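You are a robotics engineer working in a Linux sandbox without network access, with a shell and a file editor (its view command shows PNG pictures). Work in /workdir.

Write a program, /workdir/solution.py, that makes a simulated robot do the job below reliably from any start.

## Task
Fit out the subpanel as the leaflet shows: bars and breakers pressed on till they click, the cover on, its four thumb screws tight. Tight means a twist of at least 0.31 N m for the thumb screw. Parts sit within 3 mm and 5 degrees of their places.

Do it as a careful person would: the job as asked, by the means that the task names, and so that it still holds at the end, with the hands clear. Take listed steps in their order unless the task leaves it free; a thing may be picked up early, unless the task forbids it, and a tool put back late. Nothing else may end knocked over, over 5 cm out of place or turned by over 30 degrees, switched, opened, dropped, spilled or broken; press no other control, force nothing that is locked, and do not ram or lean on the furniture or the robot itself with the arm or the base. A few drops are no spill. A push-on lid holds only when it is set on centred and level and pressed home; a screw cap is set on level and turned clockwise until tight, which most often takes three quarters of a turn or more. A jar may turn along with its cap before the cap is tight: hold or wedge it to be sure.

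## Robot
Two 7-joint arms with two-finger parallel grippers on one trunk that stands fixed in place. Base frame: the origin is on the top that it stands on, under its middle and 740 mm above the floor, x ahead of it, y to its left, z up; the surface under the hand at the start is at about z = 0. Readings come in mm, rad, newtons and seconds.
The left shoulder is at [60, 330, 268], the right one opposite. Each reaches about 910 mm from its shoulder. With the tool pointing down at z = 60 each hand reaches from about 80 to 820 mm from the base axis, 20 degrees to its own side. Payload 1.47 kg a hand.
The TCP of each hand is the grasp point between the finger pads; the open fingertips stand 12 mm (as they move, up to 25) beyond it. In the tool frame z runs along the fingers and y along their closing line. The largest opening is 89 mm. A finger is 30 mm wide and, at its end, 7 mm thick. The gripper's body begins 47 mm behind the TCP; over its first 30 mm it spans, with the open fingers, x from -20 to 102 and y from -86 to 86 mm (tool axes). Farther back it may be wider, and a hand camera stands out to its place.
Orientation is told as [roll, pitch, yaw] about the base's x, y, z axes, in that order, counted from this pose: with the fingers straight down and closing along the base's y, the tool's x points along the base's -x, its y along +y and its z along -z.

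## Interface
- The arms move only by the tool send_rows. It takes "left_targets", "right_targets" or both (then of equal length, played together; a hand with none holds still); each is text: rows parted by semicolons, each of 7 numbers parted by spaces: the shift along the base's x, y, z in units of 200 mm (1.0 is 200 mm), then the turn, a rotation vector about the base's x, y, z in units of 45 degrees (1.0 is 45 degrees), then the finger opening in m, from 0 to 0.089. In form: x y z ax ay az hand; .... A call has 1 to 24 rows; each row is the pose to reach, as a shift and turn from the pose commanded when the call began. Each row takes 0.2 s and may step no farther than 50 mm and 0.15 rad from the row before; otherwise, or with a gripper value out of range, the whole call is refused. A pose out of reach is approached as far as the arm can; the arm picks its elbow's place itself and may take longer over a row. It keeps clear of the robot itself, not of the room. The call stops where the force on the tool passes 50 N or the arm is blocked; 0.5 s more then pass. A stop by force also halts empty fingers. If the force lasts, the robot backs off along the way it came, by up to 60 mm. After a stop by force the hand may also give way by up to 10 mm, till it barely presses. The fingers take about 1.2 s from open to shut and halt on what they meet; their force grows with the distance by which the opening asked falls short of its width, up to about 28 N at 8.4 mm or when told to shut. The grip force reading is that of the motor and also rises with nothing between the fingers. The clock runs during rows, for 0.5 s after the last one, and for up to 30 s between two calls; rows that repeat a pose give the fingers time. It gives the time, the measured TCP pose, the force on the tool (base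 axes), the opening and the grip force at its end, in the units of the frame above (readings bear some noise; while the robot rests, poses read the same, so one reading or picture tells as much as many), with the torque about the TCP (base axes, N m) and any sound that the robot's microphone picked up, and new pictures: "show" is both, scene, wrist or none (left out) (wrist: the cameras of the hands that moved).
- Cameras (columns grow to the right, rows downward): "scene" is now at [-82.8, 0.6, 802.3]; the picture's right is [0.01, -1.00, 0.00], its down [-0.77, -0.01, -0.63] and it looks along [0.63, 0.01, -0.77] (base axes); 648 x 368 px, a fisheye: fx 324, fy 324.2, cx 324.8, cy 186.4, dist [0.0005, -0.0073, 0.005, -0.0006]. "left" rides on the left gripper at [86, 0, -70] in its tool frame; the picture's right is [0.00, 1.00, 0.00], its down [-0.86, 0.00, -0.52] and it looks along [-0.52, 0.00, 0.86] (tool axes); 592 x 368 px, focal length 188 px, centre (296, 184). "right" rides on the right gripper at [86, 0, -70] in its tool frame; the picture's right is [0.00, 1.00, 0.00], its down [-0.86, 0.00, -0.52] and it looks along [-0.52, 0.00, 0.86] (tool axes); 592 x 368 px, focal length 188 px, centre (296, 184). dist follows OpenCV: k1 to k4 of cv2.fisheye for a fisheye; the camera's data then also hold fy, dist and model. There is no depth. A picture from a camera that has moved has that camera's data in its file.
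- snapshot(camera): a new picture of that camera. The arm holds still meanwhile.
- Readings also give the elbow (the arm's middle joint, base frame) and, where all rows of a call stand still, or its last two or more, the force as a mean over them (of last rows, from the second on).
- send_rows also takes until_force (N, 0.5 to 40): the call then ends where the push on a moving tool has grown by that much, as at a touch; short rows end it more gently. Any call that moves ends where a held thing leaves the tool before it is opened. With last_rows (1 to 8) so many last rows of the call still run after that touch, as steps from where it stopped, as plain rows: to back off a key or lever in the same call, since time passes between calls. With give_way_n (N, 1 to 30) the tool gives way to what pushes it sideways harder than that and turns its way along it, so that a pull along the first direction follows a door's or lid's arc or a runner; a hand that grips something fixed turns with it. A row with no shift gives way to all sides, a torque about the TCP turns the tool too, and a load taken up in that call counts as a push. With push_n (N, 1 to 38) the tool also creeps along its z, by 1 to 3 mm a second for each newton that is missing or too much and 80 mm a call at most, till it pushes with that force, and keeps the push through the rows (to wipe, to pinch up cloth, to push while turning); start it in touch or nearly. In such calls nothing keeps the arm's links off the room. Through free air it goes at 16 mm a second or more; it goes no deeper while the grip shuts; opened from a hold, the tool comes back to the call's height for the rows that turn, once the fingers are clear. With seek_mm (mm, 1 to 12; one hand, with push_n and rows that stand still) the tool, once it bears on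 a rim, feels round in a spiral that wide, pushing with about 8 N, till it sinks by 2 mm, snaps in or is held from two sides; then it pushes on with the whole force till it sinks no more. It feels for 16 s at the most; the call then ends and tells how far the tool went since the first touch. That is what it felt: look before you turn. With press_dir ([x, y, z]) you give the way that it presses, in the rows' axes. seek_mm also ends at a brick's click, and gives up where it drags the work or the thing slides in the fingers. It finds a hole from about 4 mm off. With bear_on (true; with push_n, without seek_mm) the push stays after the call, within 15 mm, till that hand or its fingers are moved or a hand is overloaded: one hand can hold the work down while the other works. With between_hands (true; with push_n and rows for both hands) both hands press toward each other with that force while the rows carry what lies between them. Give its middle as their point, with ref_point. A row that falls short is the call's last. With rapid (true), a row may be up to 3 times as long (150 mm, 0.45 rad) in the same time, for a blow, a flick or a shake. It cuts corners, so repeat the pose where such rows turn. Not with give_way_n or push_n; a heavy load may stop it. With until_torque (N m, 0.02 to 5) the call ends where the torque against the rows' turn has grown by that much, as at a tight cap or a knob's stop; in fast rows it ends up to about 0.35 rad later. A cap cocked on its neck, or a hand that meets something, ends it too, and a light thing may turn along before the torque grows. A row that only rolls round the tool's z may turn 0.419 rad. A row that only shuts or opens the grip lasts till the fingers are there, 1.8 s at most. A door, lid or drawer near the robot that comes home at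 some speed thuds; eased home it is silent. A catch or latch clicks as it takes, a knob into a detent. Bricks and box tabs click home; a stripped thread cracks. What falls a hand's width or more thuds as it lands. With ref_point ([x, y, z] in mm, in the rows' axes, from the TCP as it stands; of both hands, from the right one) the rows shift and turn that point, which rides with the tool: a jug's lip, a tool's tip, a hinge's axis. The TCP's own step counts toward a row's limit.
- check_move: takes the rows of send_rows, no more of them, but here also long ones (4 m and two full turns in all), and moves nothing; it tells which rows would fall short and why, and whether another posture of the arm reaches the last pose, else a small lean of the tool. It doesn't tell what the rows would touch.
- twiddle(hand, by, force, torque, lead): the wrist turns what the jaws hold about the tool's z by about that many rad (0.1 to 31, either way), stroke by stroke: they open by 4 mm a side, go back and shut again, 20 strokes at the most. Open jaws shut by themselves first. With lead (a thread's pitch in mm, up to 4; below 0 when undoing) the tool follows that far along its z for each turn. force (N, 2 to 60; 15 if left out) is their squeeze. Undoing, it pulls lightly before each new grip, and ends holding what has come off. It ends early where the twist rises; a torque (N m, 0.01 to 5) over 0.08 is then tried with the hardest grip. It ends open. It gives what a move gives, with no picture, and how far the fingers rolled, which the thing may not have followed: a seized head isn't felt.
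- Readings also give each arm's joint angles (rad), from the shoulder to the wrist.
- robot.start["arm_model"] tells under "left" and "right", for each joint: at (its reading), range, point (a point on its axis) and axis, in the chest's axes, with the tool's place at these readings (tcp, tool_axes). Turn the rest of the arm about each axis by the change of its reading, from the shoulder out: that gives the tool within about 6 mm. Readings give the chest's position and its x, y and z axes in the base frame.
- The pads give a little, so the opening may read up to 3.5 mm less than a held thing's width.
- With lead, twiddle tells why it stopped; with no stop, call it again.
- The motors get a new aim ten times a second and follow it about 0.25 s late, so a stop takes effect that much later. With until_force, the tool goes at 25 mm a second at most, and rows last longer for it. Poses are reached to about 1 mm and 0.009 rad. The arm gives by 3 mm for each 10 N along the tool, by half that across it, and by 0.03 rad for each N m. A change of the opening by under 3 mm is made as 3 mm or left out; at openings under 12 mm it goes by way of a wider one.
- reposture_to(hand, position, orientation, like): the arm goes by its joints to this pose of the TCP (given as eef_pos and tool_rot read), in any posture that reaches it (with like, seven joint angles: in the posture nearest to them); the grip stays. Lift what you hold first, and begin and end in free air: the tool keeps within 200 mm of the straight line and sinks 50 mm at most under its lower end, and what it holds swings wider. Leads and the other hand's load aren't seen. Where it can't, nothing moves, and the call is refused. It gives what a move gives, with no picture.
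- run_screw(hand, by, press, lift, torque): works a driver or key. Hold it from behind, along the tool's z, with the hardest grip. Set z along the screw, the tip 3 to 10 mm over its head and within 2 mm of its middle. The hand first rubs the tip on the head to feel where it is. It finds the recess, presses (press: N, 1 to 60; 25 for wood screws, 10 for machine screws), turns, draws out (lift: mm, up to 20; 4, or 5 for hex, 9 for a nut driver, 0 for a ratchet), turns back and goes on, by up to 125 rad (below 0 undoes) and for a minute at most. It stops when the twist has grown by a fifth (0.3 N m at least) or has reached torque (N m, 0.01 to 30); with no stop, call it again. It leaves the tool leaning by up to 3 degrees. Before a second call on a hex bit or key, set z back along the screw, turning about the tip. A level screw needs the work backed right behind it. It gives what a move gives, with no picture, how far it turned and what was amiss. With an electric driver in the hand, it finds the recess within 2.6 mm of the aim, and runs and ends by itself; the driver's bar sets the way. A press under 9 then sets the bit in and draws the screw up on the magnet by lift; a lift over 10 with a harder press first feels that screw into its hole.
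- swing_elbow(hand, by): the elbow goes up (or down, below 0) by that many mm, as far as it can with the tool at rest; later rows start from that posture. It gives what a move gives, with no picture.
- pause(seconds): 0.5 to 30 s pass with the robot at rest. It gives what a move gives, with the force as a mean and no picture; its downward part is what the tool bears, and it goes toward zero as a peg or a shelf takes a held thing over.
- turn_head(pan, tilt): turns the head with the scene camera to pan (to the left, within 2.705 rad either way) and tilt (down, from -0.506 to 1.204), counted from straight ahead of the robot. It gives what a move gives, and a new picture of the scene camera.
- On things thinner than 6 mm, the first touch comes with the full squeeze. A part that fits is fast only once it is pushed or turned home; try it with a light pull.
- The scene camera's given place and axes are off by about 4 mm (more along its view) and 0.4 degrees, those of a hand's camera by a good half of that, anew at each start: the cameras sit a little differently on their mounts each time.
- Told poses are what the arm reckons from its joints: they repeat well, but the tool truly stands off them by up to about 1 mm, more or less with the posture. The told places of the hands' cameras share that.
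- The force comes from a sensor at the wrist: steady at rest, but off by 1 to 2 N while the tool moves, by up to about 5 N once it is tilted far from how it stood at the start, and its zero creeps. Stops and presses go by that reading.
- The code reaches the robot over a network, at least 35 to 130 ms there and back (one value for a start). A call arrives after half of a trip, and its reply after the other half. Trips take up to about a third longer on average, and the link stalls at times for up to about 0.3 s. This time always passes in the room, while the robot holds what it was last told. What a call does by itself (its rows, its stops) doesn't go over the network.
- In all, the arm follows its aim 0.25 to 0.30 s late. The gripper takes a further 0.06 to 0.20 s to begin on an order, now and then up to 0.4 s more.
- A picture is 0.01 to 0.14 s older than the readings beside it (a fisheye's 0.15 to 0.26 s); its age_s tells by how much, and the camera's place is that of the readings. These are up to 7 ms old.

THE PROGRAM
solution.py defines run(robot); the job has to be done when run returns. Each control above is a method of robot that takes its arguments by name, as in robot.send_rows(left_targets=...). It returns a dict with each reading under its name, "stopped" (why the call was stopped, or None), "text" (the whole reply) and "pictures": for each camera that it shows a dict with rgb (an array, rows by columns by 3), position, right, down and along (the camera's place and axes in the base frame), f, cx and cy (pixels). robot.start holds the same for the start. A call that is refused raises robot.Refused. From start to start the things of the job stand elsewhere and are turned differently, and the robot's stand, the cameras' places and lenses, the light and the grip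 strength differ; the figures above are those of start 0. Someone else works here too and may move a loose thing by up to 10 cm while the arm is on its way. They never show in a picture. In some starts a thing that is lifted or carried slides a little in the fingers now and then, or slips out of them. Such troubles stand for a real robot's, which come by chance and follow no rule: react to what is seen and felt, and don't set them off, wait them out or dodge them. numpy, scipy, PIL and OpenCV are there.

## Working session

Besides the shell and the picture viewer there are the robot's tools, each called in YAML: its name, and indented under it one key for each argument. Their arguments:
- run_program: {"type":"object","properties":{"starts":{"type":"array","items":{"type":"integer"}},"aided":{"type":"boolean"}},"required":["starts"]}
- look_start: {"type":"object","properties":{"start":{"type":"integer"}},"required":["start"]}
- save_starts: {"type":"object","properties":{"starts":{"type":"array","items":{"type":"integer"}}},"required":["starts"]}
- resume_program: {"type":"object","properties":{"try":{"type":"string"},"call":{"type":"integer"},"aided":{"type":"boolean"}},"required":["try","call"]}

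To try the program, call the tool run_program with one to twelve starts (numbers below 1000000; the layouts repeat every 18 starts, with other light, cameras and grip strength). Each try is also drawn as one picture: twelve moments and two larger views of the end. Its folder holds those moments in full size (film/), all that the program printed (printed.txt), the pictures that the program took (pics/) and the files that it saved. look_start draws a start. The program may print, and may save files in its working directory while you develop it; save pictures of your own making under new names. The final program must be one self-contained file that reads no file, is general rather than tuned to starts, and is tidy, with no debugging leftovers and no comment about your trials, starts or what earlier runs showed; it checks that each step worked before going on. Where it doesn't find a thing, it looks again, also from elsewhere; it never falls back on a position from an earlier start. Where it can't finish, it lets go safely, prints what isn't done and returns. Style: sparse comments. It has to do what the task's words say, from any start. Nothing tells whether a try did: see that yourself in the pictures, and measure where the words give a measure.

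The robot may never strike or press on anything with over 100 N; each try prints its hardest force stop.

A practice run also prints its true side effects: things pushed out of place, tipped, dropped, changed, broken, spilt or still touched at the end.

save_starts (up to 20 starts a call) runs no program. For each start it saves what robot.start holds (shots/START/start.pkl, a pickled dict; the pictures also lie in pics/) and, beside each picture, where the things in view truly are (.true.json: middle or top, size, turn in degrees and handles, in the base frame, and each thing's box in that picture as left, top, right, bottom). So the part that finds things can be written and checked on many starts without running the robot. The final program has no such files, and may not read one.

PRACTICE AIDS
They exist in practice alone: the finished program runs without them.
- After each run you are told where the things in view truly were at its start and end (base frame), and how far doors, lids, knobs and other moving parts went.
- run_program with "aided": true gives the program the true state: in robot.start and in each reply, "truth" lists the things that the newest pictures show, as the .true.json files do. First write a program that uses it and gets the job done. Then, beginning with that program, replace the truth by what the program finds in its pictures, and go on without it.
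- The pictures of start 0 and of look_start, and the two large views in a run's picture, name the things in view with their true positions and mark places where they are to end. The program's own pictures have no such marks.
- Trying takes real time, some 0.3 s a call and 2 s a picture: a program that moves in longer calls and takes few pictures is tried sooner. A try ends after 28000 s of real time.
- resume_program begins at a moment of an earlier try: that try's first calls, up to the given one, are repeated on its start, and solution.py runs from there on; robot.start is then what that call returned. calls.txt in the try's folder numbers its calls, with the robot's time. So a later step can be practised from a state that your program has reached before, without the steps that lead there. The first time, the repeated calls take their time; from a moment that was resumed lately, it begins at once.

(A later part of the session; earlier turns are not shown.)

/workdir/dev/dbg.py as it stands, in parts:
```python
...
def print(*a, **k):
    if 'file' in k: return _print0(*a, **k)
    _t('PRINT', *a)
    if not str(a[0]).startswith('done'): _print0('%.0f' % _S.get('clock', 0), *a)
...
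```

run_program:
  starts: [1000,1001,1002,1003,1004,1005,1006,1007,1008,1009,1010,1011]

```text
start 1000: the program ran to its end; ended at 1944 s after 735 calls; force stops 0; side effects: none; picture: runs/039_start1000/film.png
truly, at the start (base frame, mm): dead front cover middle [546.0, -510.0, 34.0], turned 103.0 degrees; double breaker middle [403.0, 293.0, 51.0], turned 90.0 degrees; plug-on breaker middle [518.0, 97.0, 51.0], turned 90.0 degrees; plug-on breaker middle [518.0, 313.0, 51.0], turned 90.0 degrees; plug-on breaker middle [403.0, 97.0, 51.0], turned 90.0 degrees; plug-on breaker middle [518.0, 151.0, 51.0], turned 90.0 degrees; plug-on breaker middle [403.0, 160.0, 51.0], turned 90.0 degrees; plug-on breaker middle [518.0, 259.0, 51.0], turned 90.0 degrees; plug-on breaker middle [518.0, 205.0, 51.0], turned 90.0 degrees; plug-on breaker middle [403.0, 223.0, 51.0], turned 90.0 degrees; neutral bar middle [655.0, 269.0, 24.0], turned 90.0 degrees; ground bar middle [688.0, 118.0, 6.0], turned -92.0 degrees; thumb screw middle [601.0, 374.0, 14.0], turned -165.0 degrees; thumb screw middle [603.0, 175.0, 21.0], turned 90.0 degrees; thumb screw middle [603.0, 235.0, 21.0], turned 90.0 degrees; thumb screw middle [603.0, 295.0, 21.0], turned 90.0 degrees
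truly, at the end (base frame, mm): dead front cover middle [498.0, -119.0, 74.0], turned 89.0 degrees; double breaker middle [497.0, -221.0, 47.0], turned 90.0 degrees; plug-on breaker middle [497.0, -183.0, 47.0], turned 90.0 degrees; plug-on breaker middle [498.0, -158.0, 47.0], turned 90.0 degrees; plug-on breaker middle [498.0, -132.0, 47.0], turned 90.0 degrees; plug-on breaker middle [498.0, -107.0, 47.0], turned 90.0 degrees; plug-on breaker middle [498.0, -81.0, 47.0], turned 90.0 degrees; plug-on breaker middle [499.0, -5.0, 47.0], turned 90.0 degrees; plug-on breaker middle [498.0, -31.0, 47.0], turned 90.0 degrees; plug-on breaker middle [498.0, -56.0, 47.0], turned 90.0 degrees; thumb screw middle [416.0, 29.0, 62.0], turned -79.0 degrees; thumb screw middle [580.0, -268.0, 62.0], turned -76.0 degrees; thumb screw middle [414.0, -267.0, 62.0], turned -8.0 degrees; thumb screw middle [582.0, 28.0, 62.0], turned 96.0 degrees; cover rest middle [506.0, -447.0, 10.0], turned 101.0 degrees; breaker board middle [495.0, 206.0, 9.0], turned 90.0 degrees
done: finding the box and the parts
done: silver bar
done: copper bar
done: white breaker in slot 7
done: white breaker in slot 4
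done: green breaker in slot 1
done: red breaker in slot 3
done: red breaker in slot 5
done: red breaker in slot 9
done: blue breaker in slot 6
done: blue breaker in slot 8
done: blue breaker in slot 10
done: cover
done: thumb screw 1
done: thumb screw 2
done: thumb screw 3
done: thumb screw 4
done: all breakers latched

start 1001: the program ran to its end; ended at 1987 s after 796 calls; force stops 0; side effects: none; picture: runs/039_start1001/film.png
truly, at the start (base frame, mm): dead front cover middle [424.0, -394.0, 38.0], turned -171.0 degrees; double breaker middle [403.0, 393.0, 51.0], turned 90.0 degrees; plug-on breaker middle [518.0, 197.0, 51.0], turned 90.0 degrees; plug-on breaker middle [518.0, 413.0, 51.0], turned 90.0 degrees; plug-on breaker middle [403.0, 197.0, 51.0], turned 90.0 degrees; plug-on breaker middle [518.0, 251.0, 51.0], turned 90.0 degrees; plug-on breaker middle [403.0, 260.0, 51.0], turned 90.0 degrees; plug-on breaker middle [518.0, 359.0, 51.0], turned 90.0 degrees; plug-on breaker middle [518.0, 305.0, 51.0], turned 90.0 degrees; plug-on breaker middle [403.0, 323.0, 51.0], turned 90.0 degrees; neutral bar middle [655.0, 369.0, 24.0], turned 90.0 degrees; ground bar middle [655.0, 241.0, 24.0], turned 90.0 degrees; thumb screw middle [617.0, 143.0, 14.0], turned 165.0 degrees; thumb screw middle [587.0, 446.0, 9.0], turned 108.0 degrees; thumb screw middle [603.0, 396.0, 21.0], turned -20.0 degrees; thumb screw middle [690.0, 418.0, 14.0], turned -5.0 degrees
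truly, at the end (base frame, mm): dead front cover middle [497.0, -18.0, 74.0], turned -90.0 degrees; double breaker middle [497.0, -121.0, 47.0], turned 90.0 degrees; plug-on breaker middle [497.0, -83.0, 47.0], turned 90.0 degrees; plug-on breaker middle [497.0, -57.0, 47.0], turned 90.0 degrees; plug-on breaker middle [497.0, -32.0, 47.0], turned 90.0 degrees; plug-on breaker middle [497.0, -7.0, 47.0], turned 90.0 degrees; plug-on breaker middle [497.0, 19.0, 47.0], turned 90.0 degrees; plug-on breaker middle [498.0, 95.0, 47.0], turned 90.0 degrees; plug-on breaker middle [498.0, 70.0, 47.0], turned 90.0 degrees; plug-on breaker middle [498.0, 44.0, 47.0], turned 90.0 degrees; thumb screw middle [580.0, -168.0, 62.0], turned -161.0 degrees; thumb screw middle [415.0, 129.0, 62.0], turned -168.0 degrees; thumb screw middle [414.0, -167.0, 62.0], turned 166.0 degrees; thumb screw middle [581.0, 128.0, 62.0], turned -93.0 degrees; cover rest middle [446.0, -356.0, 10.0], turned 84.0 degrees; breaker board middle [513.0, 305.0, 9.0], turned 90.0 degrees
done: finding the box and the parts
done: silver bar
done: copper bar
done: white breaker in slot 7
done: white breaker in slot 4
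done: green breaker in slot 1
done: red breaker in slot 3
done: red breaker in slot 5
done: red breaker in slot 9
done: blue breaker in slot 6
blue: it slipped out of the fingers; trying again
done: blue breaker in slot 8
done: blue breaker in slot 10
done: cover
screw: it slipped out of the fingers; trying again
screw: it slipped out of the fingers; trying again
screw: it is not where it was; trying again
done: thumb screw 1
done: thumb screw 2
done: thumb screw 3
done: thumb screw 4
done: all breakers latched

start 1002: the program ran to its end; ended at 1788 s after 689 calls; force stops 0; side effects: none; picture: runs/039_start1002/film.png
truly, at the start (base frame, mm): dead front cover middle [518.0, -424.0, 37.0], turned -61.0 degrees; double breaker middle [394.0, 384.0, 51.0], turned 90.0 degrees; plug-on breaker middle [509.0, 188.0, 51.0], turned 90.0 degrees; plug-on breaker middle [509.0, 404.0, 51.0], turned 90.0 degrees; plug-on breaker middle [394.0, 188.0, 51.0], turned 90.0 degrees; plug-on breaker middle [509.0, 242.0, 51.0], turned 90.0 degrees; plug-on breaker middle [394.0, 251.0, 51.0], turned 90.0 degrees; plug-on breaker middle [509.0, 350.0, 51.0], turned 90.0 degrees; plug-on breaker middle [509.0, 296.0, 51.0], turned 90.0 degrees; plug-on breaker middle [394.0, 314.0, 51.0], turned 90.0 degrees; neutral bar middle [658.0, 388.0, 24.0], turned 86.0 degrees; ground bar middle [650.0, 161.0, 22.0], turned 81.0 degrees; thumb screw middle [594.0, 206.0, 21.0], turned 90.0 degrees; thumb screw middle [594.0, 266.0, 21.0], turned 90.0 degrees; thumb screw middle [594.0, 326.0, 21.0], turned 90.0 degrees; thumb screw middle [567.0, 502.0, 12.0], turned 138.0 degrees
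truly, at the end (base frame, mm): dead front cover middle [497.0, -19.0, 74.0], turned -90.0 degrees; double breaker middle [498.0, -121.0, 47.0], turned 90.0 degrees; plug-on breaker middle [498.0, -83.0, 47.0], turned 90.0 degrees; plug-on breaker middle [498.0, -58.0, 47.0], turned 90.0 degrees; plug-on breaker middle [498.0, -32.0, 47.0], turned 90.0 degrees; plug-on breaker middle [498.0, -7.0, 47.0], turned 90.0 degrees; plug-on breaker middle [498.0, 18.0, 47.0], turned 90.0 degrees; plug-on breaker middle [498.0, 95.0, 47.0], turned 90.0 degrees; plug-on breaker middle [498.0, 69.0, 47.0], turned 90.0 degrees; plug-on breaker middle [498.0, 44.0, 47.0], turned 90.0 degrees; thumb screw middle [581.0, -168.0, 62.0], turned -78.0 degrees; thumb screw middle [415.0, -168.0, 62.0], turned -84.0 degrees; thumb screw middle [581.0, 128.0, 62.0], turned -78.0 degrees; thumb screw middle [415.0, 128.0, 62.0], turned -42.0 degrees; cover rest middle [493.0, -346.0, 10.0], turned 105.0 degrees; breaker board middle [504.0, 296.0, 9.0], turned 90.0 degrees
done: finding the box and the parts
done: silver bar
done: copper bar
done: white breaker in slot 7
done: white breaker in slot 4
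done: green breaker in slot 1
done: red breaker in slot 3
done: red breaker in slot 5
done: red breaker in slot 9
done: blue breaker in slot 6
done: blue breaker in slot 8
done: blue breaker in slot 10
done: cover
done: thumb screw 1
done: thumb screw 2
done: thumb screw 3
done: thumb screw 4
done: all breakers latched

start 1003: the program ran to its end; ended at 1650 s after 648 calls; force stops 0; side effects: none; picture: runs/039_start1003/film.png
truly, at the start (base frame, mm): dead front cover middle [534.0, -291.0, 38.0], turned 42.0 degrees; double breaker middle [375.0, 486.0, 51.0], turned 100.0 degrees; plug-on breaker middle [523.0, 313.0, 51.0], turned 100.0 degrees; plug-on breaker middle [485.0, 526.0, 51.0], turned 100.0 degrees; plug-on breaker middle [410.0, 293.0, 51.0], turned 100.0 degrees; plug-on breaker middle [513.0, 366.0, 51.0], turned 100.0 degrees; plug-on breaker middle [399.0, 355.0, 51.0], turned 100.0 degrees; plug-on breaker middle [494.0, 472.0, 51.0], turned 100.0 degrees; plug-on breaker middle [504.0, 419.0, 51.0], turned 100.0 degrees; plug-on breaker middle [388.0, 417.0, 51.0], turned 100.0 degrees; neutral bar middle [622.0, 491.0, 24.0], turned -97.0 degrees; ground bar middle [665.0, 319.0, 24.0], turned 99.0 degrees; thumb screw middle [603.0, 346.0, 21.0], turned 100.0 degrees; thumb screw middle [593.0, 405.0, 21.0], turned 100.0 degrees; thumb screw middle [582.0, 464.0, 21.0], turned 100.0 degrees; thumb screw middle [572.0, 523.0, 21.0], turned 100.0 degrees
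truly, at the end (base frame, mm): dead front cover middle [496.0, 81.0, 74.0], turned 90.0 degrees; double breaker middle [497.0, -21.0, 47.0], turned 90.0 degrees; plug-on breaker middle [497.0, 68.0, 47.0], turned 90.0 degrees; plug-on breaker middle [497.0, 43.0, 47.0], turned 90.0 degrees; plug-on breaker middle [497.0, 17.0, 47.0], turned 90.0 degrees; plug-on breaker middle [497.0, 93.0, 47.0], turned 90.0 degrees; plug-on breaker middle [497.0, 119.0, 47.0], turned 90.0 degrees; plug-on breaker middle [497.0, 195.0, 47.0], turned 90.0 degrees; plug-on breaker middle [497.0, 170.0, 47.0], turned 90.0 degrees; plug-on breaker middle [497.0, 144.0, 47.0], turned 90.0 degrees; thumb screw middle [580.0, -67.0, 62.0], turned 107.0 degrees; thumb screw middle [414.0, -67.0, 62.0], turned -140.0 degrees; thumb screw middle [580.0, 229.0, 62.0], turned -65.0 degrees; thumb screw middle [414.0, 229.0, 62.0], turned -73.0 degrees; breaker board middle [499.0, 418.0, 9.0], turned 100.0 degrees; cover rest middle [522.0, -233.0, 10.0], turned 94.0 degrees
done: finding the box and the parts
done: silver bar
done: copper bar
done: white breaker in slot 7
done: white breaker in slot 4
done: green breaker in slot 1
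done: red breaker in slot 3
done: red breaker in slot 5
done: red breaker in slot 9
done: blue breaker in slot 6
done: blue breaker in slot 8
done: blue breaker in slot 10
done: cover
done: thumb screw 1
done: thumb screw 2
done: thumb screw 3
done: thumb screw 4
done: all breakers latched

start 1004: the program ran to its end; ended at 2013 s after 799 calls; force stops 0; side effects: none; picture: runs/039_start1004/film.png
truly, at the start (base frame, mm): dead front cover middle [429.0, -469.0, 38.0], turned 17.0 degrees; double breaker middle [403.0, 343.0, 51.0], turned 90.0 degrees; plug-on breaker middle [518.0, 147.0, 51.0], turned 90.0 degrees; plug-on breaker middle [518.0, 363.0, 51.0], turned 90.0 degrees; plug-on breaker middle [403.0, 147.0, 51.0], turned 90.0 degrees; plug-on breaker middle [518.0, 201.0, 51.0], turned 90.0 degrees; plug-on breaker middle [403.0, 210.0, 51.0], turned 90.0 degrees; plug-on breaker middle [518.0, 309.0, 51.0], turned 90.0 degrees; plug-on breaker middle [518.0, 255.0, 51.0], turned 90.0 degrees; plug-on breaker middle [403.0, 273.0, 51.0], turned 90.0 degrees; neutral bar middle [709.0, 373.0, 6.0], turned -95.0 degrees; ground bar middle [642.0, 265.0, 24.0], turned -82.0 degrees; thumb screw middle [603.0, 165.0, 21.0], turned 90.0 degrees; thumb screw middle [603.0, 225.0, 21.0], turned 90.0 degrees; thumb screw middle [603.0, 285.0, 21.0], turned 90.0 degrees; thumb screw middle [599.0, 396.0, 14.0], turned -161.0 degrees
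truly, at the end (base frame, mm): dead front cover middle [498.0, -70.0, 74.0], turned 90.0 degrees; double breaker middle [497.0, -172.0, 47.0], turned 90.0 degrees; plug-on breaker middle [497.0, -133.0, 47.0], turned 90.0 degrees; plug-on breaker middle [497.0, -108.0, 47.0], turned 90.0 degrees; plug-on breaker middle [497.0, -83.0, 47.0], turned 90.0 degrees; plug-on breaker middle [497.0, -57.0, 47.0], turned 90.0 degrees; plug-on breaker middle [497.0, -32.0, 47.0], turned 90.0 degrees; plug-on breaker middle [497.0, 44.0, 47.0], turned 90.0 degrees; plug-on breaker middle [497.0, 19.0, 47.0], turned 90.0 degrees; plug-on breaker middle [497.0, -6.0, 47.0], turned 90.0 degrees; thumb screw middle [580.0, -218.0, 62.0], turned 79.0 degrees; thumb screw middle [414.0, -218.0, 62.0], turned 57.0 degrees; thumb screw middle [580.0, 78.0, 62.0], turned 74.0 degrees; thumb screw middle [414.0, 78.0, 62.0], turned 173.0 degrees; cover rest middle [455.0, -402.0, 10.0], turned 90.0 degrees; breaker board middle [489.0, 255.0, 9.0], turned 90.0 degrees
done: finding the box and the parts
done: silver bar
done: copper bar
done: white breaker in slot 7
done: white breaker in slot 4
done: green breaker in slot 1
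done: red breaker in slot 3
done: red breaker in slot 5
done: red breaker in slot 9
done: blue breaker in slot 6
done: blue breaker in slot 8
done: blue breaker in slot 10
cover: it does not show in the hand; trying again
done: cover
done: thumb screw 1
done: thumb screw 2
done: thumb screw 3
done: thumb screw 4
done: all breakers latched

start 1005: the program ran to its end; ended at 1838 s after 734 calls; force stops 0; side effects: none; picture: runs/039_start1005/film.png
truly, at the start (base frame, mm): dead front cover middle [472.0, -466.0, 38.0], turned -174.0 degrees; double breaker middle [390.0, 285.0, 51.0], turned 89.0 degrees; plug-on breaker middle [500.0, 87.0, 51.0], turned 89.0 degrees; plug-on breaker middle [505.0, 303.0, 51.0], turned 89.0 degrees; plug-on breaker middle [385.0, 89.0, 51.0], turned 89.0 degrees; plug-on breaker middle [502.0, 141.0, 51.0], turned 89.0 degrees; plug-on breaker middle [387.0, 152.0, 51.0], turned 89.0 degrees; plug-on breaker middle [504.0, 249.0, 51.0], turned 89.0 degrees; plug-on breaker middle [503.0, 195.0, 51.0], turned 89.0 degrees; plug-on breaker middle [388.0, 215.0, 51.0], turned 89.0 degrees; neutral bar middle [650.0, 330.0, 21.0], turned -91.0 degrees; ground bar middle [654.0, 78.0, 24.0], turned 52.0 degrees; thumb screw middle [592.0, 375.0, 12.0], turned -2.0 degrees; thumb screw middle [452.0, 345.0, 14.0], turned 0.0 degrees; thumb screw middle [588.0, 223.0, 21.0], turned 89.0 degrees; thumb screw middle [590.0, 283.0, 21.0], turned 89.0 degrees
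truly, at the end (base frame, mm): dead front cover middle [498.0, -120.0, 74.0], turned -91.0 degrees; double breaker middle [497.0, -221.0, 47.0], turned 89.0 degrees; plug-on breaker middle [498.0, -183.0, 47.0], turned 90.0 degrees; plug-on breaker middle [498.0, -158.0, 47.0], turned 90.0 degrees; plug-on breaker middle [498.0, -133.0, 47.0], turned 89.0 degrees; plug-on breaker middle [498.0, -107.0, 47.0], turned 89.0 degrees; plug-on breaker middle [498.0, -82.0, 47.0], turned 89.0 degrees; plug-on breaker middle [499.0, -6.0, 47.0], turned 89.0 degrees; plug-on breaker middle [499.0, -31.0, 47.0], turned 89.0 degrees; plug-on breaker middle [499.0, -56.0, 47.0], turned 90.0 degrees; thumb screw middle [416.0, 29.0, 62.0], turned 105.0 degrees; thumb screw middle [582.0, 27.0, 62.0], turned 87.0 degrees; thumb screw middle [580.0, -269.0, 62.0], turned 70.0 degrees; thumb screw middle [414.0, -267.0, 62.0], turned 115.0 degrees; cover rest middle [472.0, -466.0, 10.0], turned 96.0 degrees; breaker board middle [498.0, 195.0, 9.0], turned 89.0 degrees
done: finding the box and the parts
done: silver bar
done: copper bar
done: white breaker in slot 7
done: white breaker in slot 4
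done: green breaker in slot 1
done: red breaker in slot 3
done: red breaker in slot 5
done: red breaker in slot 9
done: blue breaker in slot 6
done: blue breaker in slot 8
done: blue breaker in slot 10
done: cover
done: thumb screw 1
done: thumb screw 2
screw: it is not where it was; trying again
done: thumb screw 3
done: thumb screw 4
done: all breakers latched

start 1006: the program ran to its end; ended at 1953 s after 757 calls; force stops 0; side effects: none; picture: runs/039_start1006/film.png
truly, at the start (base frame, mm): dead front cover middle [501.0, -557.0, 37.0], turned -108.0 degrees; double breaker middle [424.0, 292.0, 51.0], turned 87.0 degrees; plug-on breaker middle [529.0, 91.0, 51.0], turned 87.0 degrees; plug-on breaker middle [540.0, 306.0, 51.0], turned 87.0 degrees; plug-on breaker middle [414.0, 96.0, 51.0], turned 87.0 degrees; plug-on breaker middle [532.0, 144.0, 51.0], turned 87.0 degrees; plug-on breaker middle [418.0, 159.0, 51.0], turned 87.0 degrees; plug-on breaker middle [537.0, 252.0, 51.0], turned 87.0 degrees; plug-on breaker middle [535.0, 198.0, 51.0], turned 87.0 degrees; plug-on breaker middle [421.0, 222.0, 51.0], turned 87.0 degrees; neutral bar middle [704.0, 185.0, 6.0], turned 93.0 degrees; ground bar middle [652.0, 60.0, 23.0], turned -95.0 degrees; thumb screw middle [615.0, 104.0, 21.0], turned 87.0 degrees; thumb screw middle [618.0, 164.0, 21.0], turned 87.0 degrees; thumb screw middle [621.0, 224.0, 21.0], turned 87.0 degrees; thumb screw middle [624.0, 372.0, 12.0], turned -15.0 degrees
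truly, at the end (base frame, mm): dead front cover middle [498.0, -120.0, 74.0], turned -90.0 degrees; double breaker middle [498.0, -222.0, 47.0], turned 90.0 degrees; plug-on breaker middle [498.0, -184.0, 47.0], turned 90.0 degrees; plug-on breaker middle [498.0, -158.0, 47.0], turned 90.0 degrees; plug-on breaker middle [498.0, -133.0, 47.0], turned 90.0 degrees; plug-on breaker middle [498.0, -107.0, 47.0], turned 90.0 degrees; plug-on breaker middle [498.0, -82.0, 47.0], turned 90.0 degrees; plug-on breaker middle [498.0, -6.0, 47.0], turned 90.0 degrees; plug-on breaker middle [498.0, -31.0, 47.0], turned 90.0 degrees; plug-on breaker middle [498.0, -57.0, 47.0], turned 90.0 degrees; thumb screw middle [581.0, -268.0, 62.0], turned -70.0 degrees; thumb screw middle [415.0, -268.0, 62.0], turned -10.0 degrees; thumb screw middle [581.0, 28.0, 62.0], turned -75.0 degrees; thumb screw middle [415.0, 28.0, 62.0], turned 175.0 degrees; cover rest middle [505.0, -458.0, 10.0], turned 106.0 degrees; breaker board middle [514.0, 199.0, 9.0], turned 89.0 degrees
done: finding the box and the parts
silver: it slipped out of the fingers; trying again
done: silver bar
done: copper bar
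done: white breaker in slot 7
done: white breaker in slot 4
done: green breaker in slot 1
done: red breaker in slot 3
done: red breaker in slot 5
done: red breaker in slot 9
done: blue breaker in slot 6
done: blue breaker in slot 8
done: blue breaker in slot 10
done: cover
done: thumb screw 1
done: thumb screw 2
done: thumb screw 3
done: thumb screw 4
done: all breakers latched

start 1007: the program ran to its end; ended at 2107 s after 806 calls; force stops 0; side effects: none; picture: runs/039_start1007/film.png
truly, at the start (base frame, mm): dead front cover middle [396.0, -487.0, 38.0], turned 36.0 degrees; double breaker middle [402.0, 344.0, 51.0], turned 88.0 degrees; plug-on breaker middle [511.0, 145.0, 51.0], turned 88.0 degrees; plug-on breaker middle [517.0, 361.0, 51.0], turned 88.0 degrees; plug-on breaker middle [396.0, 148.0, 51.0], turned 88.0 degrees; plug-on breaker middle [513.0, 199.0, 51.0], turned 88.0 degrees; plug-on breaker middle [398.0, 211.0, 51.0], turned 88.0 degrees; plug-on breaker middle [516.0, 307.0, 51.0], turned 88.0 degrees; plug-on breaker middle [514.0, 253.0, 51.0], turned 88.0 degrees; plug-on breaker middle [400.0, 274.0, 51.0], turned 88.0 degrees; neutral bar middle [684.0, 349.0, 20.0], turned 55.0 degrees; ground bar middle [649.0, 185.0, 24.0], turned 88.0 degrees; thumb screw middle [597.0, 160.0, 21.0], turned 88.0 degrees; thumb screw middle [598.0, 220.0, 21.0], turned 88.0 degrees; thumb screw middle [600.0, 280.0, 21.0], turned 88.0 degrees; thumb screw middle [613.0, 441.0, 14.0], turned -101.0 degrees
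truly, at the end (base frame, mm): dead front cover middle [498.0, -69.0, 74.0], turned 90.0 degrees; double breaker middle [498.0, -171.0, 47.0], turned 90.0 degrees; plug-on breaker middle [498.0, -133.0, 47.0], turned 90.0 degrees; plug-on breaker middle [498.0, -108.0, 47.0], turned 90.0 degrees; plug-on breaker middle [498.0, -82.0, 47.0], turned 90.0 degrees; plug-on breaker middle [498.0, -57.0, 47.0], turned 90.0 degrees; plug-on breaker middle [498.0, -31.0, 47.0], turned 90.0 degrees; plug-on breaker middle [498.0, 45.0, 47.0], turned 90.0 degrees; plug-on breaker middle [498.0, 19.0, 47.0], turned 90.0 degrees; plug-on breaker middle [498.0, -6.0, 47.0], turned 90.0 degrees; thumb screw middle [581.0, -218.0, 62.0], turned -179.0 degrees; thumb screw middle [415.0, -218.0, 62.0], turned 101.0 degrees; thumb screw middle [581.0, 78.0, 62.0], turned 95.0 degrees; thumb screw middle [415.0, 78.0, 62.0], turned -142.0 degrees; cover rest middle [453.0, -403.0, 10.0], turned 83.0 degrees; breaker board middle [485.0, 253.0, 9.0], turned 89.0 degrees
done: finding the box and the parts
silver: the fingers closed to 0.0 mm, not 12; trying again
done: silver bar
done: copper bar
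done: white breaker in slot 7
done: white breaker in slot 4
done: green breaker in slot 1
done: red breaker in slot 3
done: red breaker in slot 5
done: red breaker in slot 9
done: blue breaker in slot 6
done: blue breaker in slot 8
done: blue breaker in slot 10
done: cover
done: thumb screw 1
done: thumb screw 2
done: thumb screw 3
done: thumb screw 4
done: all breakers latched

start 1008: the program ran to its end; ended at 1984 s after 832 calls; force stops 0; side effects: none; picture: runs/039_start1008/film.png
truly, at the start (base frame, mm): dead front cover middle [501.0, -486.0, 38.0], turned -6.0 degrees; double breaker middle [401.0, 296.0, 51.0], turned 90.0 degrees; plug-on breaker middle [517.0, 101.0, 51.0], turned 90.0 degrees; plug-on breaker middle [516.0, 317.0, 51.0], turned 90.0 degrees; plug-on breaker middle [402.0, 100.0, 51.0], turned 90.0 degrees; plug-on breaker middle [516.0, 155.0, 51.0], turned 90.0 degrees; plug-on breaker middle [401.0, 163.0, 51.0], turned 90.0 degrees; plug-on breaker middle [516.0, 263.0, 51.0], turned 90.0 degrees; plug-on breaker middle [516.0, 209.0, 51.0], turned 90.0 degrees; plug-on breaker middle [401.0, 226.0, 51.0], turned 90.0 degrees; neutral bar middle [678.0, 320.0, 23.0], turned 43.0 degrees; ground bar middle [653.0, 145.0, 24.0], turned 90.0 degrees; thumb screw middle [602.0, 119.0, 21.0], turned 90.0 degrees; thumb screw middle [668.0, 63.0, 14.0], turned -50.0 degrees; thumb screw middle [601.0, 239.0, 21.0], turned 90.0 degrees; thumb screw middle [687.0, 238.0, 9.0], turned 52.0 degrees
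truly, at the end (base frame, mm): dead front cover middle [499.0, -121.0, 74.0], turned -90.0 degrees; double breaker middle [500.0, -222.0, 47.0], turned 90.0 degrees; plug-on breaker middle [500.0, -183.0, 47.0], turned 90.0 degrees; plug-on breaker middle [499.0, -158.0, 47.0], turned 90.0 degrees; plug-on breaker middle [499.0, -133.0, 47.0], turned 90.0 degrees; plug-on breaker middle [499.0, -107.0, 47.0], turned 90.0 degrees; plug-on breaker middle [499.0, -82.0, 47.0], turned 90.0 degrees; plug-on breaker middle [499.0, -6.0, 47.0], turned 90.0 degrees; plug-on breaker middle [499.0, -31.0, 47.0], turned 90.0 degrees; plug-on breaker middle [499.0, -56.0, 47.0], turned 90.0 degrees; thumb screw middle [417.0, -268.0, 62.0], turned -76.0 degrees; thumb screw middle [583.0, -268.0, 62.0], turned 144.0 degrees; thumb screw middle [582.0, 28.0, 62.0], turned -82.0 degrees; thumb screw middle [416.0, 28.0, 62.0], turned 77.0 degrees; cover rest middle [476.0, -441.0, 10.0], turned 86.0 degrees; breaker board middle [511.0, 209.0, 9.0], turned 90.0 degrees
done: finding the box and the parts
done: silver bar
done: copper bar
done: white breaker in slot 7
done: white breaker in slot 4
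done: green breaker in slot 1
done: red breaker in slot 3
done: red breaker in slot 5
done: red breaker in slot 9
done: blue breaker in slot 6
done: blue breaker in slot 8
done: blue breaker in slot 10
cover: it does not go round the breakers; trying again
done: cover
done: thumb screw 1
done: thumb screw 2
done: thumb screw 3
done: thumb screw 4
all breakers latched: the left arm met something
not done: all breakers latched

start 1009: the program ran to its end; ended at 2052 s after 823 calls; force stops 0; side effects: none; picture: runs/039_start1009/film.png
truly, at the start (base frame, mm): dead front cover middle [412.0, -548.0, 37.0], turned -66.0 degrees; double breaker middle [404.0, 284.0, 51.0], turned 93.0 degrees; plug-on breaker middle [529.0, 94.0, 51.0], turned 93.0 degrees; plug-on breaker middle [518.0, 309.0, 51.0], turned 93.0 degrees; plug-on breaker middle [414.0, 88.0, 51.0], turned 93.0 degrees; plug-on breaker middle [526.0, 148.0, 51.0], turned 93.0 degrees; plug-on breaker middle [411.0, 151.0, 51.0], turned 93.0 degrees; plug-on breaker middle [521.0, 256.0, 51.0], turned 93.0 degrees; plug-on breaker middle [523.0, 202.0, 51.0], turned 93.0 degrees; plug-on breaker middle [408.0, 214.0, 51.0], turned 93.0 degrees; neutral bar middle [650.0, 313.0, 24.0], turned -70.0 degrees; ground bar middle [673.0, 131.0, 24.0], turned 63.0 degrees; thumb screw middle [613.0, 116.0, 21.0], turned 93.0 degrees; thumb screw middle [595.0, 403.0, 14.0], turned -77.0 degrees; thumb screw middle [607.0, 236.0, 21.0], turned 93.0 degrees; thumb screw middle [604.0, 296.0, 21.0], turned 93.0 degrees
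truly, at the end (base frame, mm): dead front cover middle [496.0, -119.0, 74.0], turned -90.0 degrees; double breaker middle [497.0, -220.0, 48.0], turned 90.0 degrees; plug-on breaker middle [497.0, -182.0, 47.0], turned 90.0 degrees; plug-on breaker middle [497.0, -157.0, 47.0], turned 90.0 degrees; plug-on breaker middle [497.0, -132.0, 47.0], turned 90.0 degrees; plug-on breaker middle [497.0, -106.0, 47.0], turned 90.0 degrees; plug-on breaker middle [497.0, -81.0, 47.0], turned 90.0 degrees; plug-on breaker middle [497.0, -5.0, 47.0], turned 90.0 degrees; plug-on breaker middle [497.0, -30.0, 47.0], turned 90.0 degrees; plug-on breaker middle [497.0, -55.0, 47.0], turned 90.0 degrees; thumb screw middle [580.0, -267.0, 62.0], turned -75.0 degrees; thumb screw middle [414.0, 29.0, 62.0], turned -29.0 degrees; thumb screw middle [414.0, -267.0, 62.0], turned -7.0 degrees; thumb screw middle [580.0, 29.0, 62.0], turned -69.0 degrees; cover rest middle [419.0, -452.0, 10.0], turned 85.0 degrees; breaker board middle [518.0, 201.0, 9.0], turned 93.0 degrees
done: finding the box and the parts
silver: it slipped out of the fingers; trying again
done: silver bar
done: copper bar
done: white breaker in slot 7
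done: white breaker in slot 4
done: green breaker in slot 1
done: red breaker in slot 3
done: red breaker in slot 5
done: red breaker in slot 9
done: blue breaker in slot 6
done: blue breaker in slot 8
done: blue breaker in slot 10
cover: it does not show in the hand; trying again
done: cover
done: thumb screw 1
done: thumb screw 2
done: thumb screw 3
done: thumb screw 4
all breakers latched: the left arm met something
not done: all breakers latched

start 1010: the program ran to its end; ended at 2264 s after 947 calls; force stops 0; side effects: none; picture: runs/039_start1010/film.png
truly, at the start (base frame, mm): dead front cover middle [465.0, -549.0, 38.0], turned -137.0 degrees; double breaker middle [403.0, 281.0, 51.0], turned 97.0 degrees; plug-on breaker middle [540.0, 100.0, 51.0], turned 97.0 degrees; plug-on breaker middle [515.0, 315.0, 51.0], turned 97.0 degrees; plug-on breaker middle [426.0, 87.0, 51.0], turned 97.0 degrees; plug-on breaker middle [534.0, 154.0, 51.0], turned 97.0 degrees; plug-on breaker middle [419.0, 149.0, 51.0], turned 97.0 degrees; plug-on breaker middle [521.0, 261.0, 51.0], turned 97.0 degrees; plug-on breaker middle [528.0, 208.0, 51.0], turned 97.0 degrees; plug-on breaker middle [411.0, 212.0, 51.0], turned 97.0 degrees; neutral bar middle [700.0, 361.0, 6.0], turned 122.0 degrees; ground bar middle [695.0, 91.0, 20.0], turned -33.0 degrees; thumb screw middle [623.0, 128.0, 21.0], turned 97.0 degrees; thumb screw middle [632.0, 29.0, 14.0], turned 176.0 degrees; thumb screw middle [608.0, 247.0, 21.0], turned 97.0 degrees; thumb screw middle [601.0, 307.0, 21.0], turned 97.0 degrees
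truly, at the end (base frame, mm): dead front cover middle [496.0, -120.0, 74.0], turned -90.0 degrees; double breaker middle [496.0, -221.0, 47.0], turned 90.0 degrees; plug-on breaker middle [496.0, -132.0, 47.0], turned 90.0 degrees; plug-on breaker middle [496.0, -158.0, 47.0], turned 90.0 degrees; plug-on breaker middle [496.0, -183.0, 47.0], turned 90.0 degrees; plug-on breaker middle [496.0, -107.0, 47.0], turned 90.0 degrees; plug-on breaker middle [496.0, -82.0, 47.0], turned 90.0 degrees; plug-on breaker middle [497.0, -5.0, 47.0], turned 90.0 degrees; plug-on breaker middle [497.0, -31.0, 47.0], turned 90.0 degrees; plug-on breaker middle [497.0, -56.0, 47.0], turned 90.0 degrees; thumb screw middle [579.0, -268.0, 62.0], turned -73.0 degrees; thumb screw middle [413.0, -267.0, 62.0], turned 178.0 degrees; thumb screw middle [580.0, 28.0, 62.0], turned -66.0 degrees; thumb screw middle [414.0, 29.0, 62.0], turned -81.0 degrees; cover rest middle [456.0, -470.0, 10.0], turned 102.0 degrees; breaker board middle [523.0, 207.0, 9.0], turned 97.0 degrees
done: finding the box and the parts
silver: it is not where it was; trying again
done: silver bar
done: copper bar
done: white breaker in slot 7
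done: white breaker in slot 4
green: it does not go into its place; trying again
done: green breaker in slot 1
done: red breaker in slot 3
done: red breaker in slot 5
done: red breaker in slot 9
done: blue breaker in slot 6
blue: it slipped out of the fingers; trying again
blue: it slipped out of the fingers; trying again
done: blue breaker in slot 8
done: blue breaker in slot 10
done: cover
done: thumb screw 1
screw: it does not go into its place; trying again
done: thumb screw 2
done: thumb screw 3
done: thumb screw 4
done: all breakers latched

start 1011: the program ran to its end; ended at 1798 s after 694 calls; force stops 0; side effects: none; picture: runs/039_start1011/film.png
truly, at the start (base frame, mm): dead front cover middle [483.0, -446.0, 38.0], turned 32.0 degrees; double breaker middle [406.0, 381.0, 51.0], turned 92.0 degrees; plug-on breaker middle [528.0, 189.0, 51.0], turned 92.0 degrees; plug-on breaker middle [521.0, 405.0, 51.0], turned 92.0 degrees; plug-on breaker middle [413.0, 185.0, 51.0], turned 92.0 degrees; plug-on breaker middle [526.0, 243.0, 51.0], turned 92.0 degrees; plug-on breaker middle [411.0, 248.0, 51.0], turned 92.0 degrees; plug-on breaker middle [522.0, 351.0, 51.0], turned 92.0 degrees; plug-on breaker middle [524.0, 297.0, 51.0], turned 92.0 degrees; plug-on breaker middle [409.0, 311.0, 51.0], turned 92.0 degrees; neutral bar middle [676.0, 424.0, 24.0], turned -105.0 degrees; ground bar middle [673.0, 198.0, 24.0], turned 127.0 degrees; thumb screw middle [612.0, 210.0, 21.0], turned 92.0 degrees; thumb screw middle [610.0, 270.0, 21.0], turned 92.0 degrees; thumb screw middle [608.0, 330.0, 21.0], turned 92.0 degrees; thumb screw middle [595.0, 447.0, 14.0], turned 113.0 degrees
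truly, at the end (base frame, mm): dead front cover middle [498.0, -21.0, 74.0], turned 90.0 degrees; double breaker middle [498.0, -122.0, 47.0], turned 90.0 degrees; plug-on breaker middle [498.0, -84.0, 47.0], turned 90.0 degrees; plug-on breaker middle [498.0, -58.0, 47.0], turned 90.0 degrees; plug-on breaker middle [498.0, -33.0, 47.0], turned 90.0 degrees; plug-on breaker middle [498.0, -7.0, 47.0], turned 90.0 degrees; plug-on breaker middle [498.0, 18.0, 47.0], turned 90.0 degrees; plug-on breaker middle [497.0, 94.0, 47.0], turned 90.0 degrees; plug-on breaker middle [498.0, 69.0, 47.0], turned 90.0 degrees; plug-on breaker middle [498.0, 43.0, 47.0], turned 90.0 degrees; thumb screw middle [581.0, -168.0, 62.0], turned -66.0 degrees; thumb screw middle [415.0, -168.0, 62.0], turned -10.0 degrees; thumb screw middle [580.0, 128.0, 62.0], turned -138.0 degrees; thumb screw middle [414.0, 128.0, 62.0], turned -68.0 degrees; cover rest middle [483.0, -362.0, 10.0], turned 88.0 degrees; breaker board middle [519.0, 297.0, 9.0], turned 92.0 degrees
done: finding the box and the parts
silver: it slipped out of the fingers; trying again
done: silver bar
done: copper bar
done: white breaker in slot 7
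done: white breaker in slot 4
done: green breaker in slot 1
done: red breaker in slot 3
done: red breaker in slot 5
done: red breaker in slot 9
done: blue breaker in slot 6
done: blue breaker in slot 8
done: blue breaker in slot 10
done: cover
done: thumb screw 1
done: thumb screw 2
done: thumb screw 3
done: thumb screw 4
done: all breakers latched
```

```bash
cd /workdir; ls runs/039_start1009; head -c 1500 runs/039_start1009/calls.txt; echo; tail -22 runs/039_start1009/calls.txt | cut -c1-330
```

```text
calls.txt
film
film.png
pics
printed.txt
solution.py
1 1.0 s send_rows
2 4.9 s reposture_to
3 5.7 s send_rows
4 9.3 s reposture_to
5 11.1 s reposture_to
6 13.4 s reposture_to
7 13.4 s snapshot
8 16.8 s reposture_to
9 19.0 s reposture_to
10 19.1 s snapshot
11 20.4 s reposture_to
12 20.5 s snapshot
13 22.9 s reposture_to
14 23.0 s snapshot
15 24.1 s reposture_to
16 24.1 s snapshot
17 26.1 s reposture_to
18 26.2 s snapshot
19 28.8 s reposture_to
20 32.2 s reposture_to
21 32.2 s snapshot
22 34.4 s reposture_to
23 34.5 s snapshot
24 37.0 s reposture_to
25 37.0 s snapshot
26 38.1 s reposture_to
27 38.1 s snapshot
28 40.2 s reposture_to
29 40.2 s snapshot
30 43.6 s reposture_to
31 43.7 s snapshot
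32 45.6 s reposture_to
33 45.6 s snapshot
34 47.8 s reposture_to
35 47.8 s snapshot
36 49.1 s reposture_to
37 49.2 s snapshot
38 52.7 s reposture_to
39 52.8 s snapshot
40 65.6 s reposture_to
41 65.6 s snapshot
42 69.0 s reposture_to
43 69.1 s snapshot
44 74.5 s reposture_to
45 76.3 s send_rows
46 78.5 s send_rows
47 78.6 s snapshot
48 79.5 s reposture_to
49 84.3 s send_rows
50 85.8 s send_rows
51 88.4 s send_rows
52 89.9 s send_rows
53 90.7 s send_rows
54 91.8 s reposture_to
55 94.0 s send_rows
56 94.1 s snapshot
57 96.7 s reposture_to
58 96.7 s snapshot
59 101.4 s reposture_to
60 103.2 s send_rows
61 105.4 s send_rows
62 105.5 s snapshot
63 106.4 s reposture_to
64 111.2 s send_rows
65 112.7 s send_rows
66 115.3 s send_rows
67 117.3 s send_rows
68 121.0 s reposture_to
69 123.5 s send_rows
70 123.5 s snapshot
71 124.5 s reposture_to
72 126.3 s
802 2026.8 s send_rows
803 2027.7 s send_rows
804 2028.5 s send_rows
805 2029.3 s send_rows
806 2030.2 s send_rows
807 2031.2 s send_rows
808 2032.2 s send_rows
809 2033.0 s send_rows
810 2034.5 s reposture_to
811 2035.9 s send_rows
812 2040.1 s send_rows
813 2040.9 s send_rows
814 2041.8 s send_rows
815 2042.6 s send_rows
816 2043.4 s send_rows
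817 2044.2 s send_rows
818 2045.1 s send_rows
819 2045.9 s send_rows
820 2047.2 s send_rows
821 2048.2 s swing_elbow
822 2049.2 s send_rows
823 2051.8 s reposture_to
```

```bash
cd /workdir && tail -32 runs/039_start1008/calls.txt | cut -c1-260
```

```text
801 1948.2 s send_rows
802 1949.4 s send_rows
803 1950.4 s send_rows
804 1951.2 s send_rows
805 1952.1 s reposture_to
806 1953.4 s send_rows
807 1957.2 s send_rows
808 1958.0 s send_rows
809 1958.7 s send_rows
810 1959.5 s send_rows
811 1960.3 s send_rows
812 1961.1 s send_rows
813 1961.8 s send_rows
814 1962.6 s send_rows
815 1963.4 s send_rows
816 1964.3 s send_rows
817 1965.3 s send_rows
818 1966.1 s send_rows
819 1967.3 s reposture_to
820 1968.7 s send_rows
821 1972.6 s send_rows
822 1973.3 s send_rows
823 1974.1 s send_rows
824 1974.9 s send_rows
825 1975.7 s send_rows
826 1976.4 s send_rows
827 1977.2 s send_rows
828 1978.0 s send_rows
829 1979.2 s send_rows
830 1980.1 s swing_elbow
831 1981.1 s send_rows
832 1984.3 s reposture_to
```

```bash
cd /workdir && ls runs/039_start1009/pics | grep right.png | tr '\n' ' '; echo; cat runs/039_start1009/pics/$(ls runs/039_start1009/pics | grep right.json | tail -1) | head -c 600; echo; grep -n snapshot runs/039_start1009/calls.txt | wc -l; sed -n 1,60p dev/dbg.py | cut -c1-260
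```

```text
000_right.png 013_right.png 015_right.png 018_right.png 020_right.png 022_right.png 158_right.png 167_right.png 218_right.png 227_right.png 247_right.png 255_right.png 273_right.png 282_right.png 414_right.png 416_right.png 418_right.png 422_right.png 429_right.png 432_right.png 434_right.png 436_right.png 438_right.png 446_right.png 448_right.png 451_right.png 458_right.png 459_right.png 460_right.png 467_right.png 469_right.png 497_right.png 508_right.png 517_right.png 563_right.png 610_right.png 653_right.png 
{"position": [561.9, -119.1, 311.0], "right": [-0.0013, -1.0, -0.0025], "down": [-0.8567, -0.0001, 0.5158], "along": [-0.5158, 0.0028, -0.8567], "f": 188.2, "cx": 296.0, "cy": 184.0, "age_s": 0.048}
96


import pickle as _pk, time as _time, sys as _sys, traceback as _tb
np.set_printoptions(precision=1, suppress=True, linewidth=200)
_LOG, _S, _N, _JOB, _STATES = [], {}, [0], [], []
_F = open('trace.txt', 'w')
def _t(*a):
    print('%4.0f #%d' % (_S.get('clock', 0), _N[0]), *a, file=_F, flush=True)
def _who(skip=2):
    names, f = [], _sys._getframe(skip)
    while f and len(names) < 5:
        n = f.f_code.co_name
        if not n.startswith(('_', '<')) and n not in ('call', 'rows', 'run', 'install', 'move', 'slide', 'carry'): names.append(n)
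        f = f.f_back
    return '<'.join(names[:4])
def _p(T):
    return '%s tilt %.0f yaw %.1f' % (T[:3, 3], angle(T[:3, 2], Z), heading(T[:3, 0]))
def lean_and_yaw(T):
    lean = unit(np.cross(-Z, T[:3, 2])) * angle(-Z, T[:3, 2]) * DEG
    return lean, heading(-(frame(turn=-lean) @ T)[:3, 0])
_call0 = Hand.call
def _call(self, control, **a):
    _N[0] += 1
    try: r = _call0(self, control, **a)
    except Trouble as e:
        _N[0] -= 1; _t('  REFUSED', control, e); raise
    _S.update(self.shared)
    if control != 'snapshot':
        lean, yaw = lean_and_yaw(self.pose)
        extra = [l[:200] for l in r['text'].splitlines() if not l.startswith(('clock', 'left_', 'right_', 'chest', 'head', 'truth', 'pictures', 'left joints', 'right joints', 'stops so', 'hardest press'))]
        extra = [e.replace('the force on the tool changed by as much as was asked', 'TOUCH')[:(60 if 'TOUCH' in e or 'as much as' in e else 200)] for e in extra]
        _t('    .', self.name[0], _who(), self.at, 'ln', (lean[:2] / DEG).round(), 'yaw %.0f' % yaw, 'F', self.force, *(['T', (1000 * np.array(self.shared[self.name + '_torque'])).round()] if r['stopped'] else []), 'op', self.opening, *extra, 'J', (np.array(se
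    return r
Hand.call = _call
_look0 = Hand.look
def _look(self):
    v = _look0(self)
    picture = self.shared['pictures'][self.name]
    _LOG.append(dict(picture, tool=self.pose, opening=self.opening, cam=self.name, lens=self.lens.copy(), gain=self.gain.copy(), tag=_who(), truth=self.shared.get('truth'), clock=self.shared['clock'], call=_N[0], joints=self.shared[self.name + '_joint angles']
    _t('   look', len(_LOG) - 1, self.name[0], _who())
    return v
Hand.look = _look
def _wrap(owner, name, before=None, after=None):
    f0 = owner[name] if isinstance(owner, dict) else getattr(owner, name)
    def _f(*a, **k):
        if before: before(*a, **k)
        c = _time.process_time()
        r = f0(*a, **k)
        if after: after(r, _time.process_time() - c, *a, **k)
        return r
    owner.__setitem__(name, _f) if isinstance(owner, dict) else setattr(owner, name, _f)
def _state(job):
    return dict(call=_N[0], box=job.box, board=job.board, cover=job.cover, hand=job.hand.name, lens=[h.lens.copy() for h in job.hands], gain=[h.gain.copy() for h in job.hands],
                loose=[(p.kind, p.pose, p.sure, list(p.failed)) for p in job.loose], fitted=[(p.kind, p.pose) for p in job.fitted])
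def _plan(m, c, job, part, goal):
    _STATES.append(dict(_state(job), what='plan', part=job.loose.index(part), goal=goal))
    if not m: return _t('PLAN none', part.kind, _p(part.pose), 'cpu %.1f' % c)
    a, b = part.pose @ m.grasp, m.target @ m.grasp
    _t('PLAN', part.kind, _p(part.pose), '->', _p(m.target), m.hand.name, 'cost %.0f w %s op %s rel %s' % (m.cost, m.width, m.opening, m.release), 'g', m.grasp[:3, 3], 'leans %.0f %.0f' % (angle(a[:3, 2], -Z), angle(b[:3, 2], -Z)), 'cpu %.1f' % c)
_wrap(Job, 'plan', after=_plan)
```

View /workdir/runs/039_start1009/film.png

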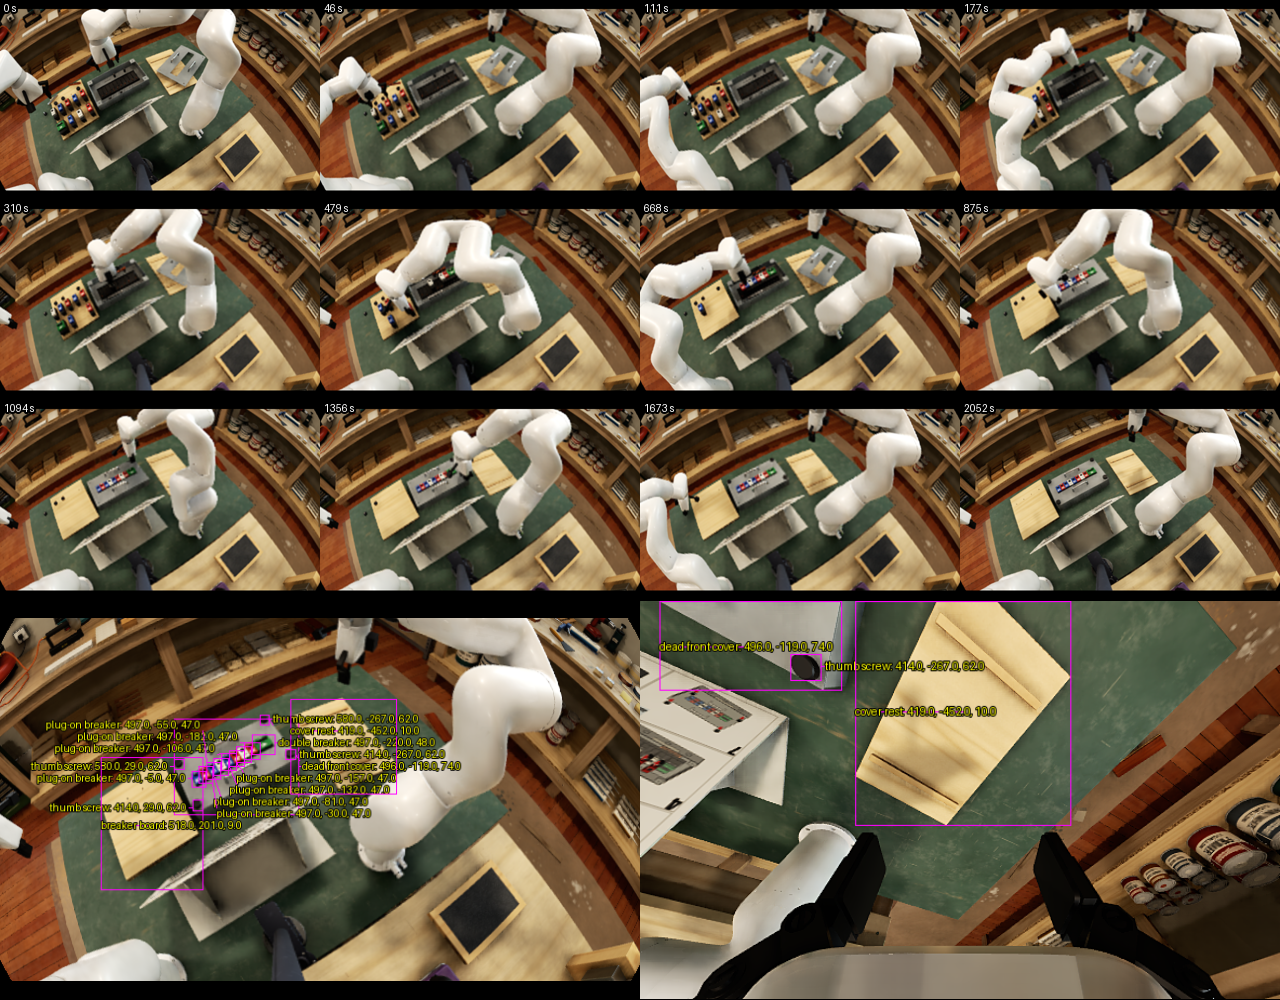

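```bash
cd /workdir && python3 - <<'EOF'
import cv2,numpy as np,json,glob
def sheet(run,nums,name):
    ims=[]
    for n in nums:
        im=cv2.imread(f'runs/{run}/pics/{n:03d}_right.png'); j=json.load(open(f'runs/{run}/pics/{n:03d}_right.json'))
        im=cv2.resize(im,None,fx=.8,fy=.8,interpolation=cv2.INTER_AREA)
        cv2.putText(im,f"{n} z{j['position'][2]:.0f}",(5,20),0,.6,(0,255,255),2); ims.append(im)
    while len(ims)%3: ims.append(ims[0]*0)
    cv2.imwrite(name,np.vstack([np.hstack(ims[i:i+3]) for i in range(0,len(ims),3)]))
sheet('039_start1009',[429,432,434,436,438,446,448,451,458,459,460,467],'v/m.png')
print(sorted(int(f.split('/')[-1][:3]) for f in glob.glob('runs/039_start1008/pics/*right.png')))
print(sorted(int(f.split('/')[-1][:3]) for f in glob.glob('runs/039_start1004/pics/*right.png')))
EOF
sed -n 414,470p runs/039_start1009/calls.txt | awk '{printf "%s:%s:%s ",$1,$2,substr($4,1,4)}'
```

```text
[0, 11, 13, 16, 18, 20, 135, 144, 196, 205, 224, 233, 251, 259, 391, 393, 395, 399, 408, 411, 413, 415, 417, 422, 424, 428, 430, 435, 437, 441, 443, 447, 449, 459, 461, 463, 465, 468, 476, 479, 481, 483, 485, 490, 492, 500, 502, 536, 546, 555, 601, 649, 692]
[0, 13, 15, 18, 20, 22, 201, 210, 316, 325, 401, 409, 466, 468, 470, 474, 482, 486, 488, 490, 492, 500, 502, 505, 511, 512, 513, 517, 518, 519, 524, 526, 529, 537, 540, 542, 544, 546, 555, 557, 586, 596, 605, 651, 679, 722]
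414:803.0:send 415:804.0:send 416:806.7:repo 417:808.5:send 418:808.6:snap 419:811.4:repo 420:811.5:snap 421:813.3:repo 422:816.0:repo 423:819.0:send 424:819.1:snap 425:821.7:repo 426:821.7:snap 427:825.5:repo 428:827.2:send 429:829.4:send 430:829.5:snap 431:830.4:repo 432:835.2:send 433:836.6:send 434:839.3:send 435:841.3:send 436:844.6:repo 437:846.6:send 438:846.7:snap 439:847.5:repo 440:848.8:send 441:851.8:send 442:853.0:send 443:854.9:send 444:857.6:repo 445:861.5:repo 446:863.2:send 447:863.2:snap 448:864.1:repo 449:869.0:send 450:870.4:send 451:871.6:send 452:872.5:send 453:875.1:send 454:876.5:send 455:878.9:repo 456:881.8:send 457:881.8:snap 458:882.8:repo 459:884.0:send 460:886.9:send 461:888.1:send 462:889.1:send 463:893.3:repo 464:894.7:send 465:895.7:send 466:895.8:snap 467:896.6:repo 468:900.3:send 469:908.3:twid 470:911.5:send 
```

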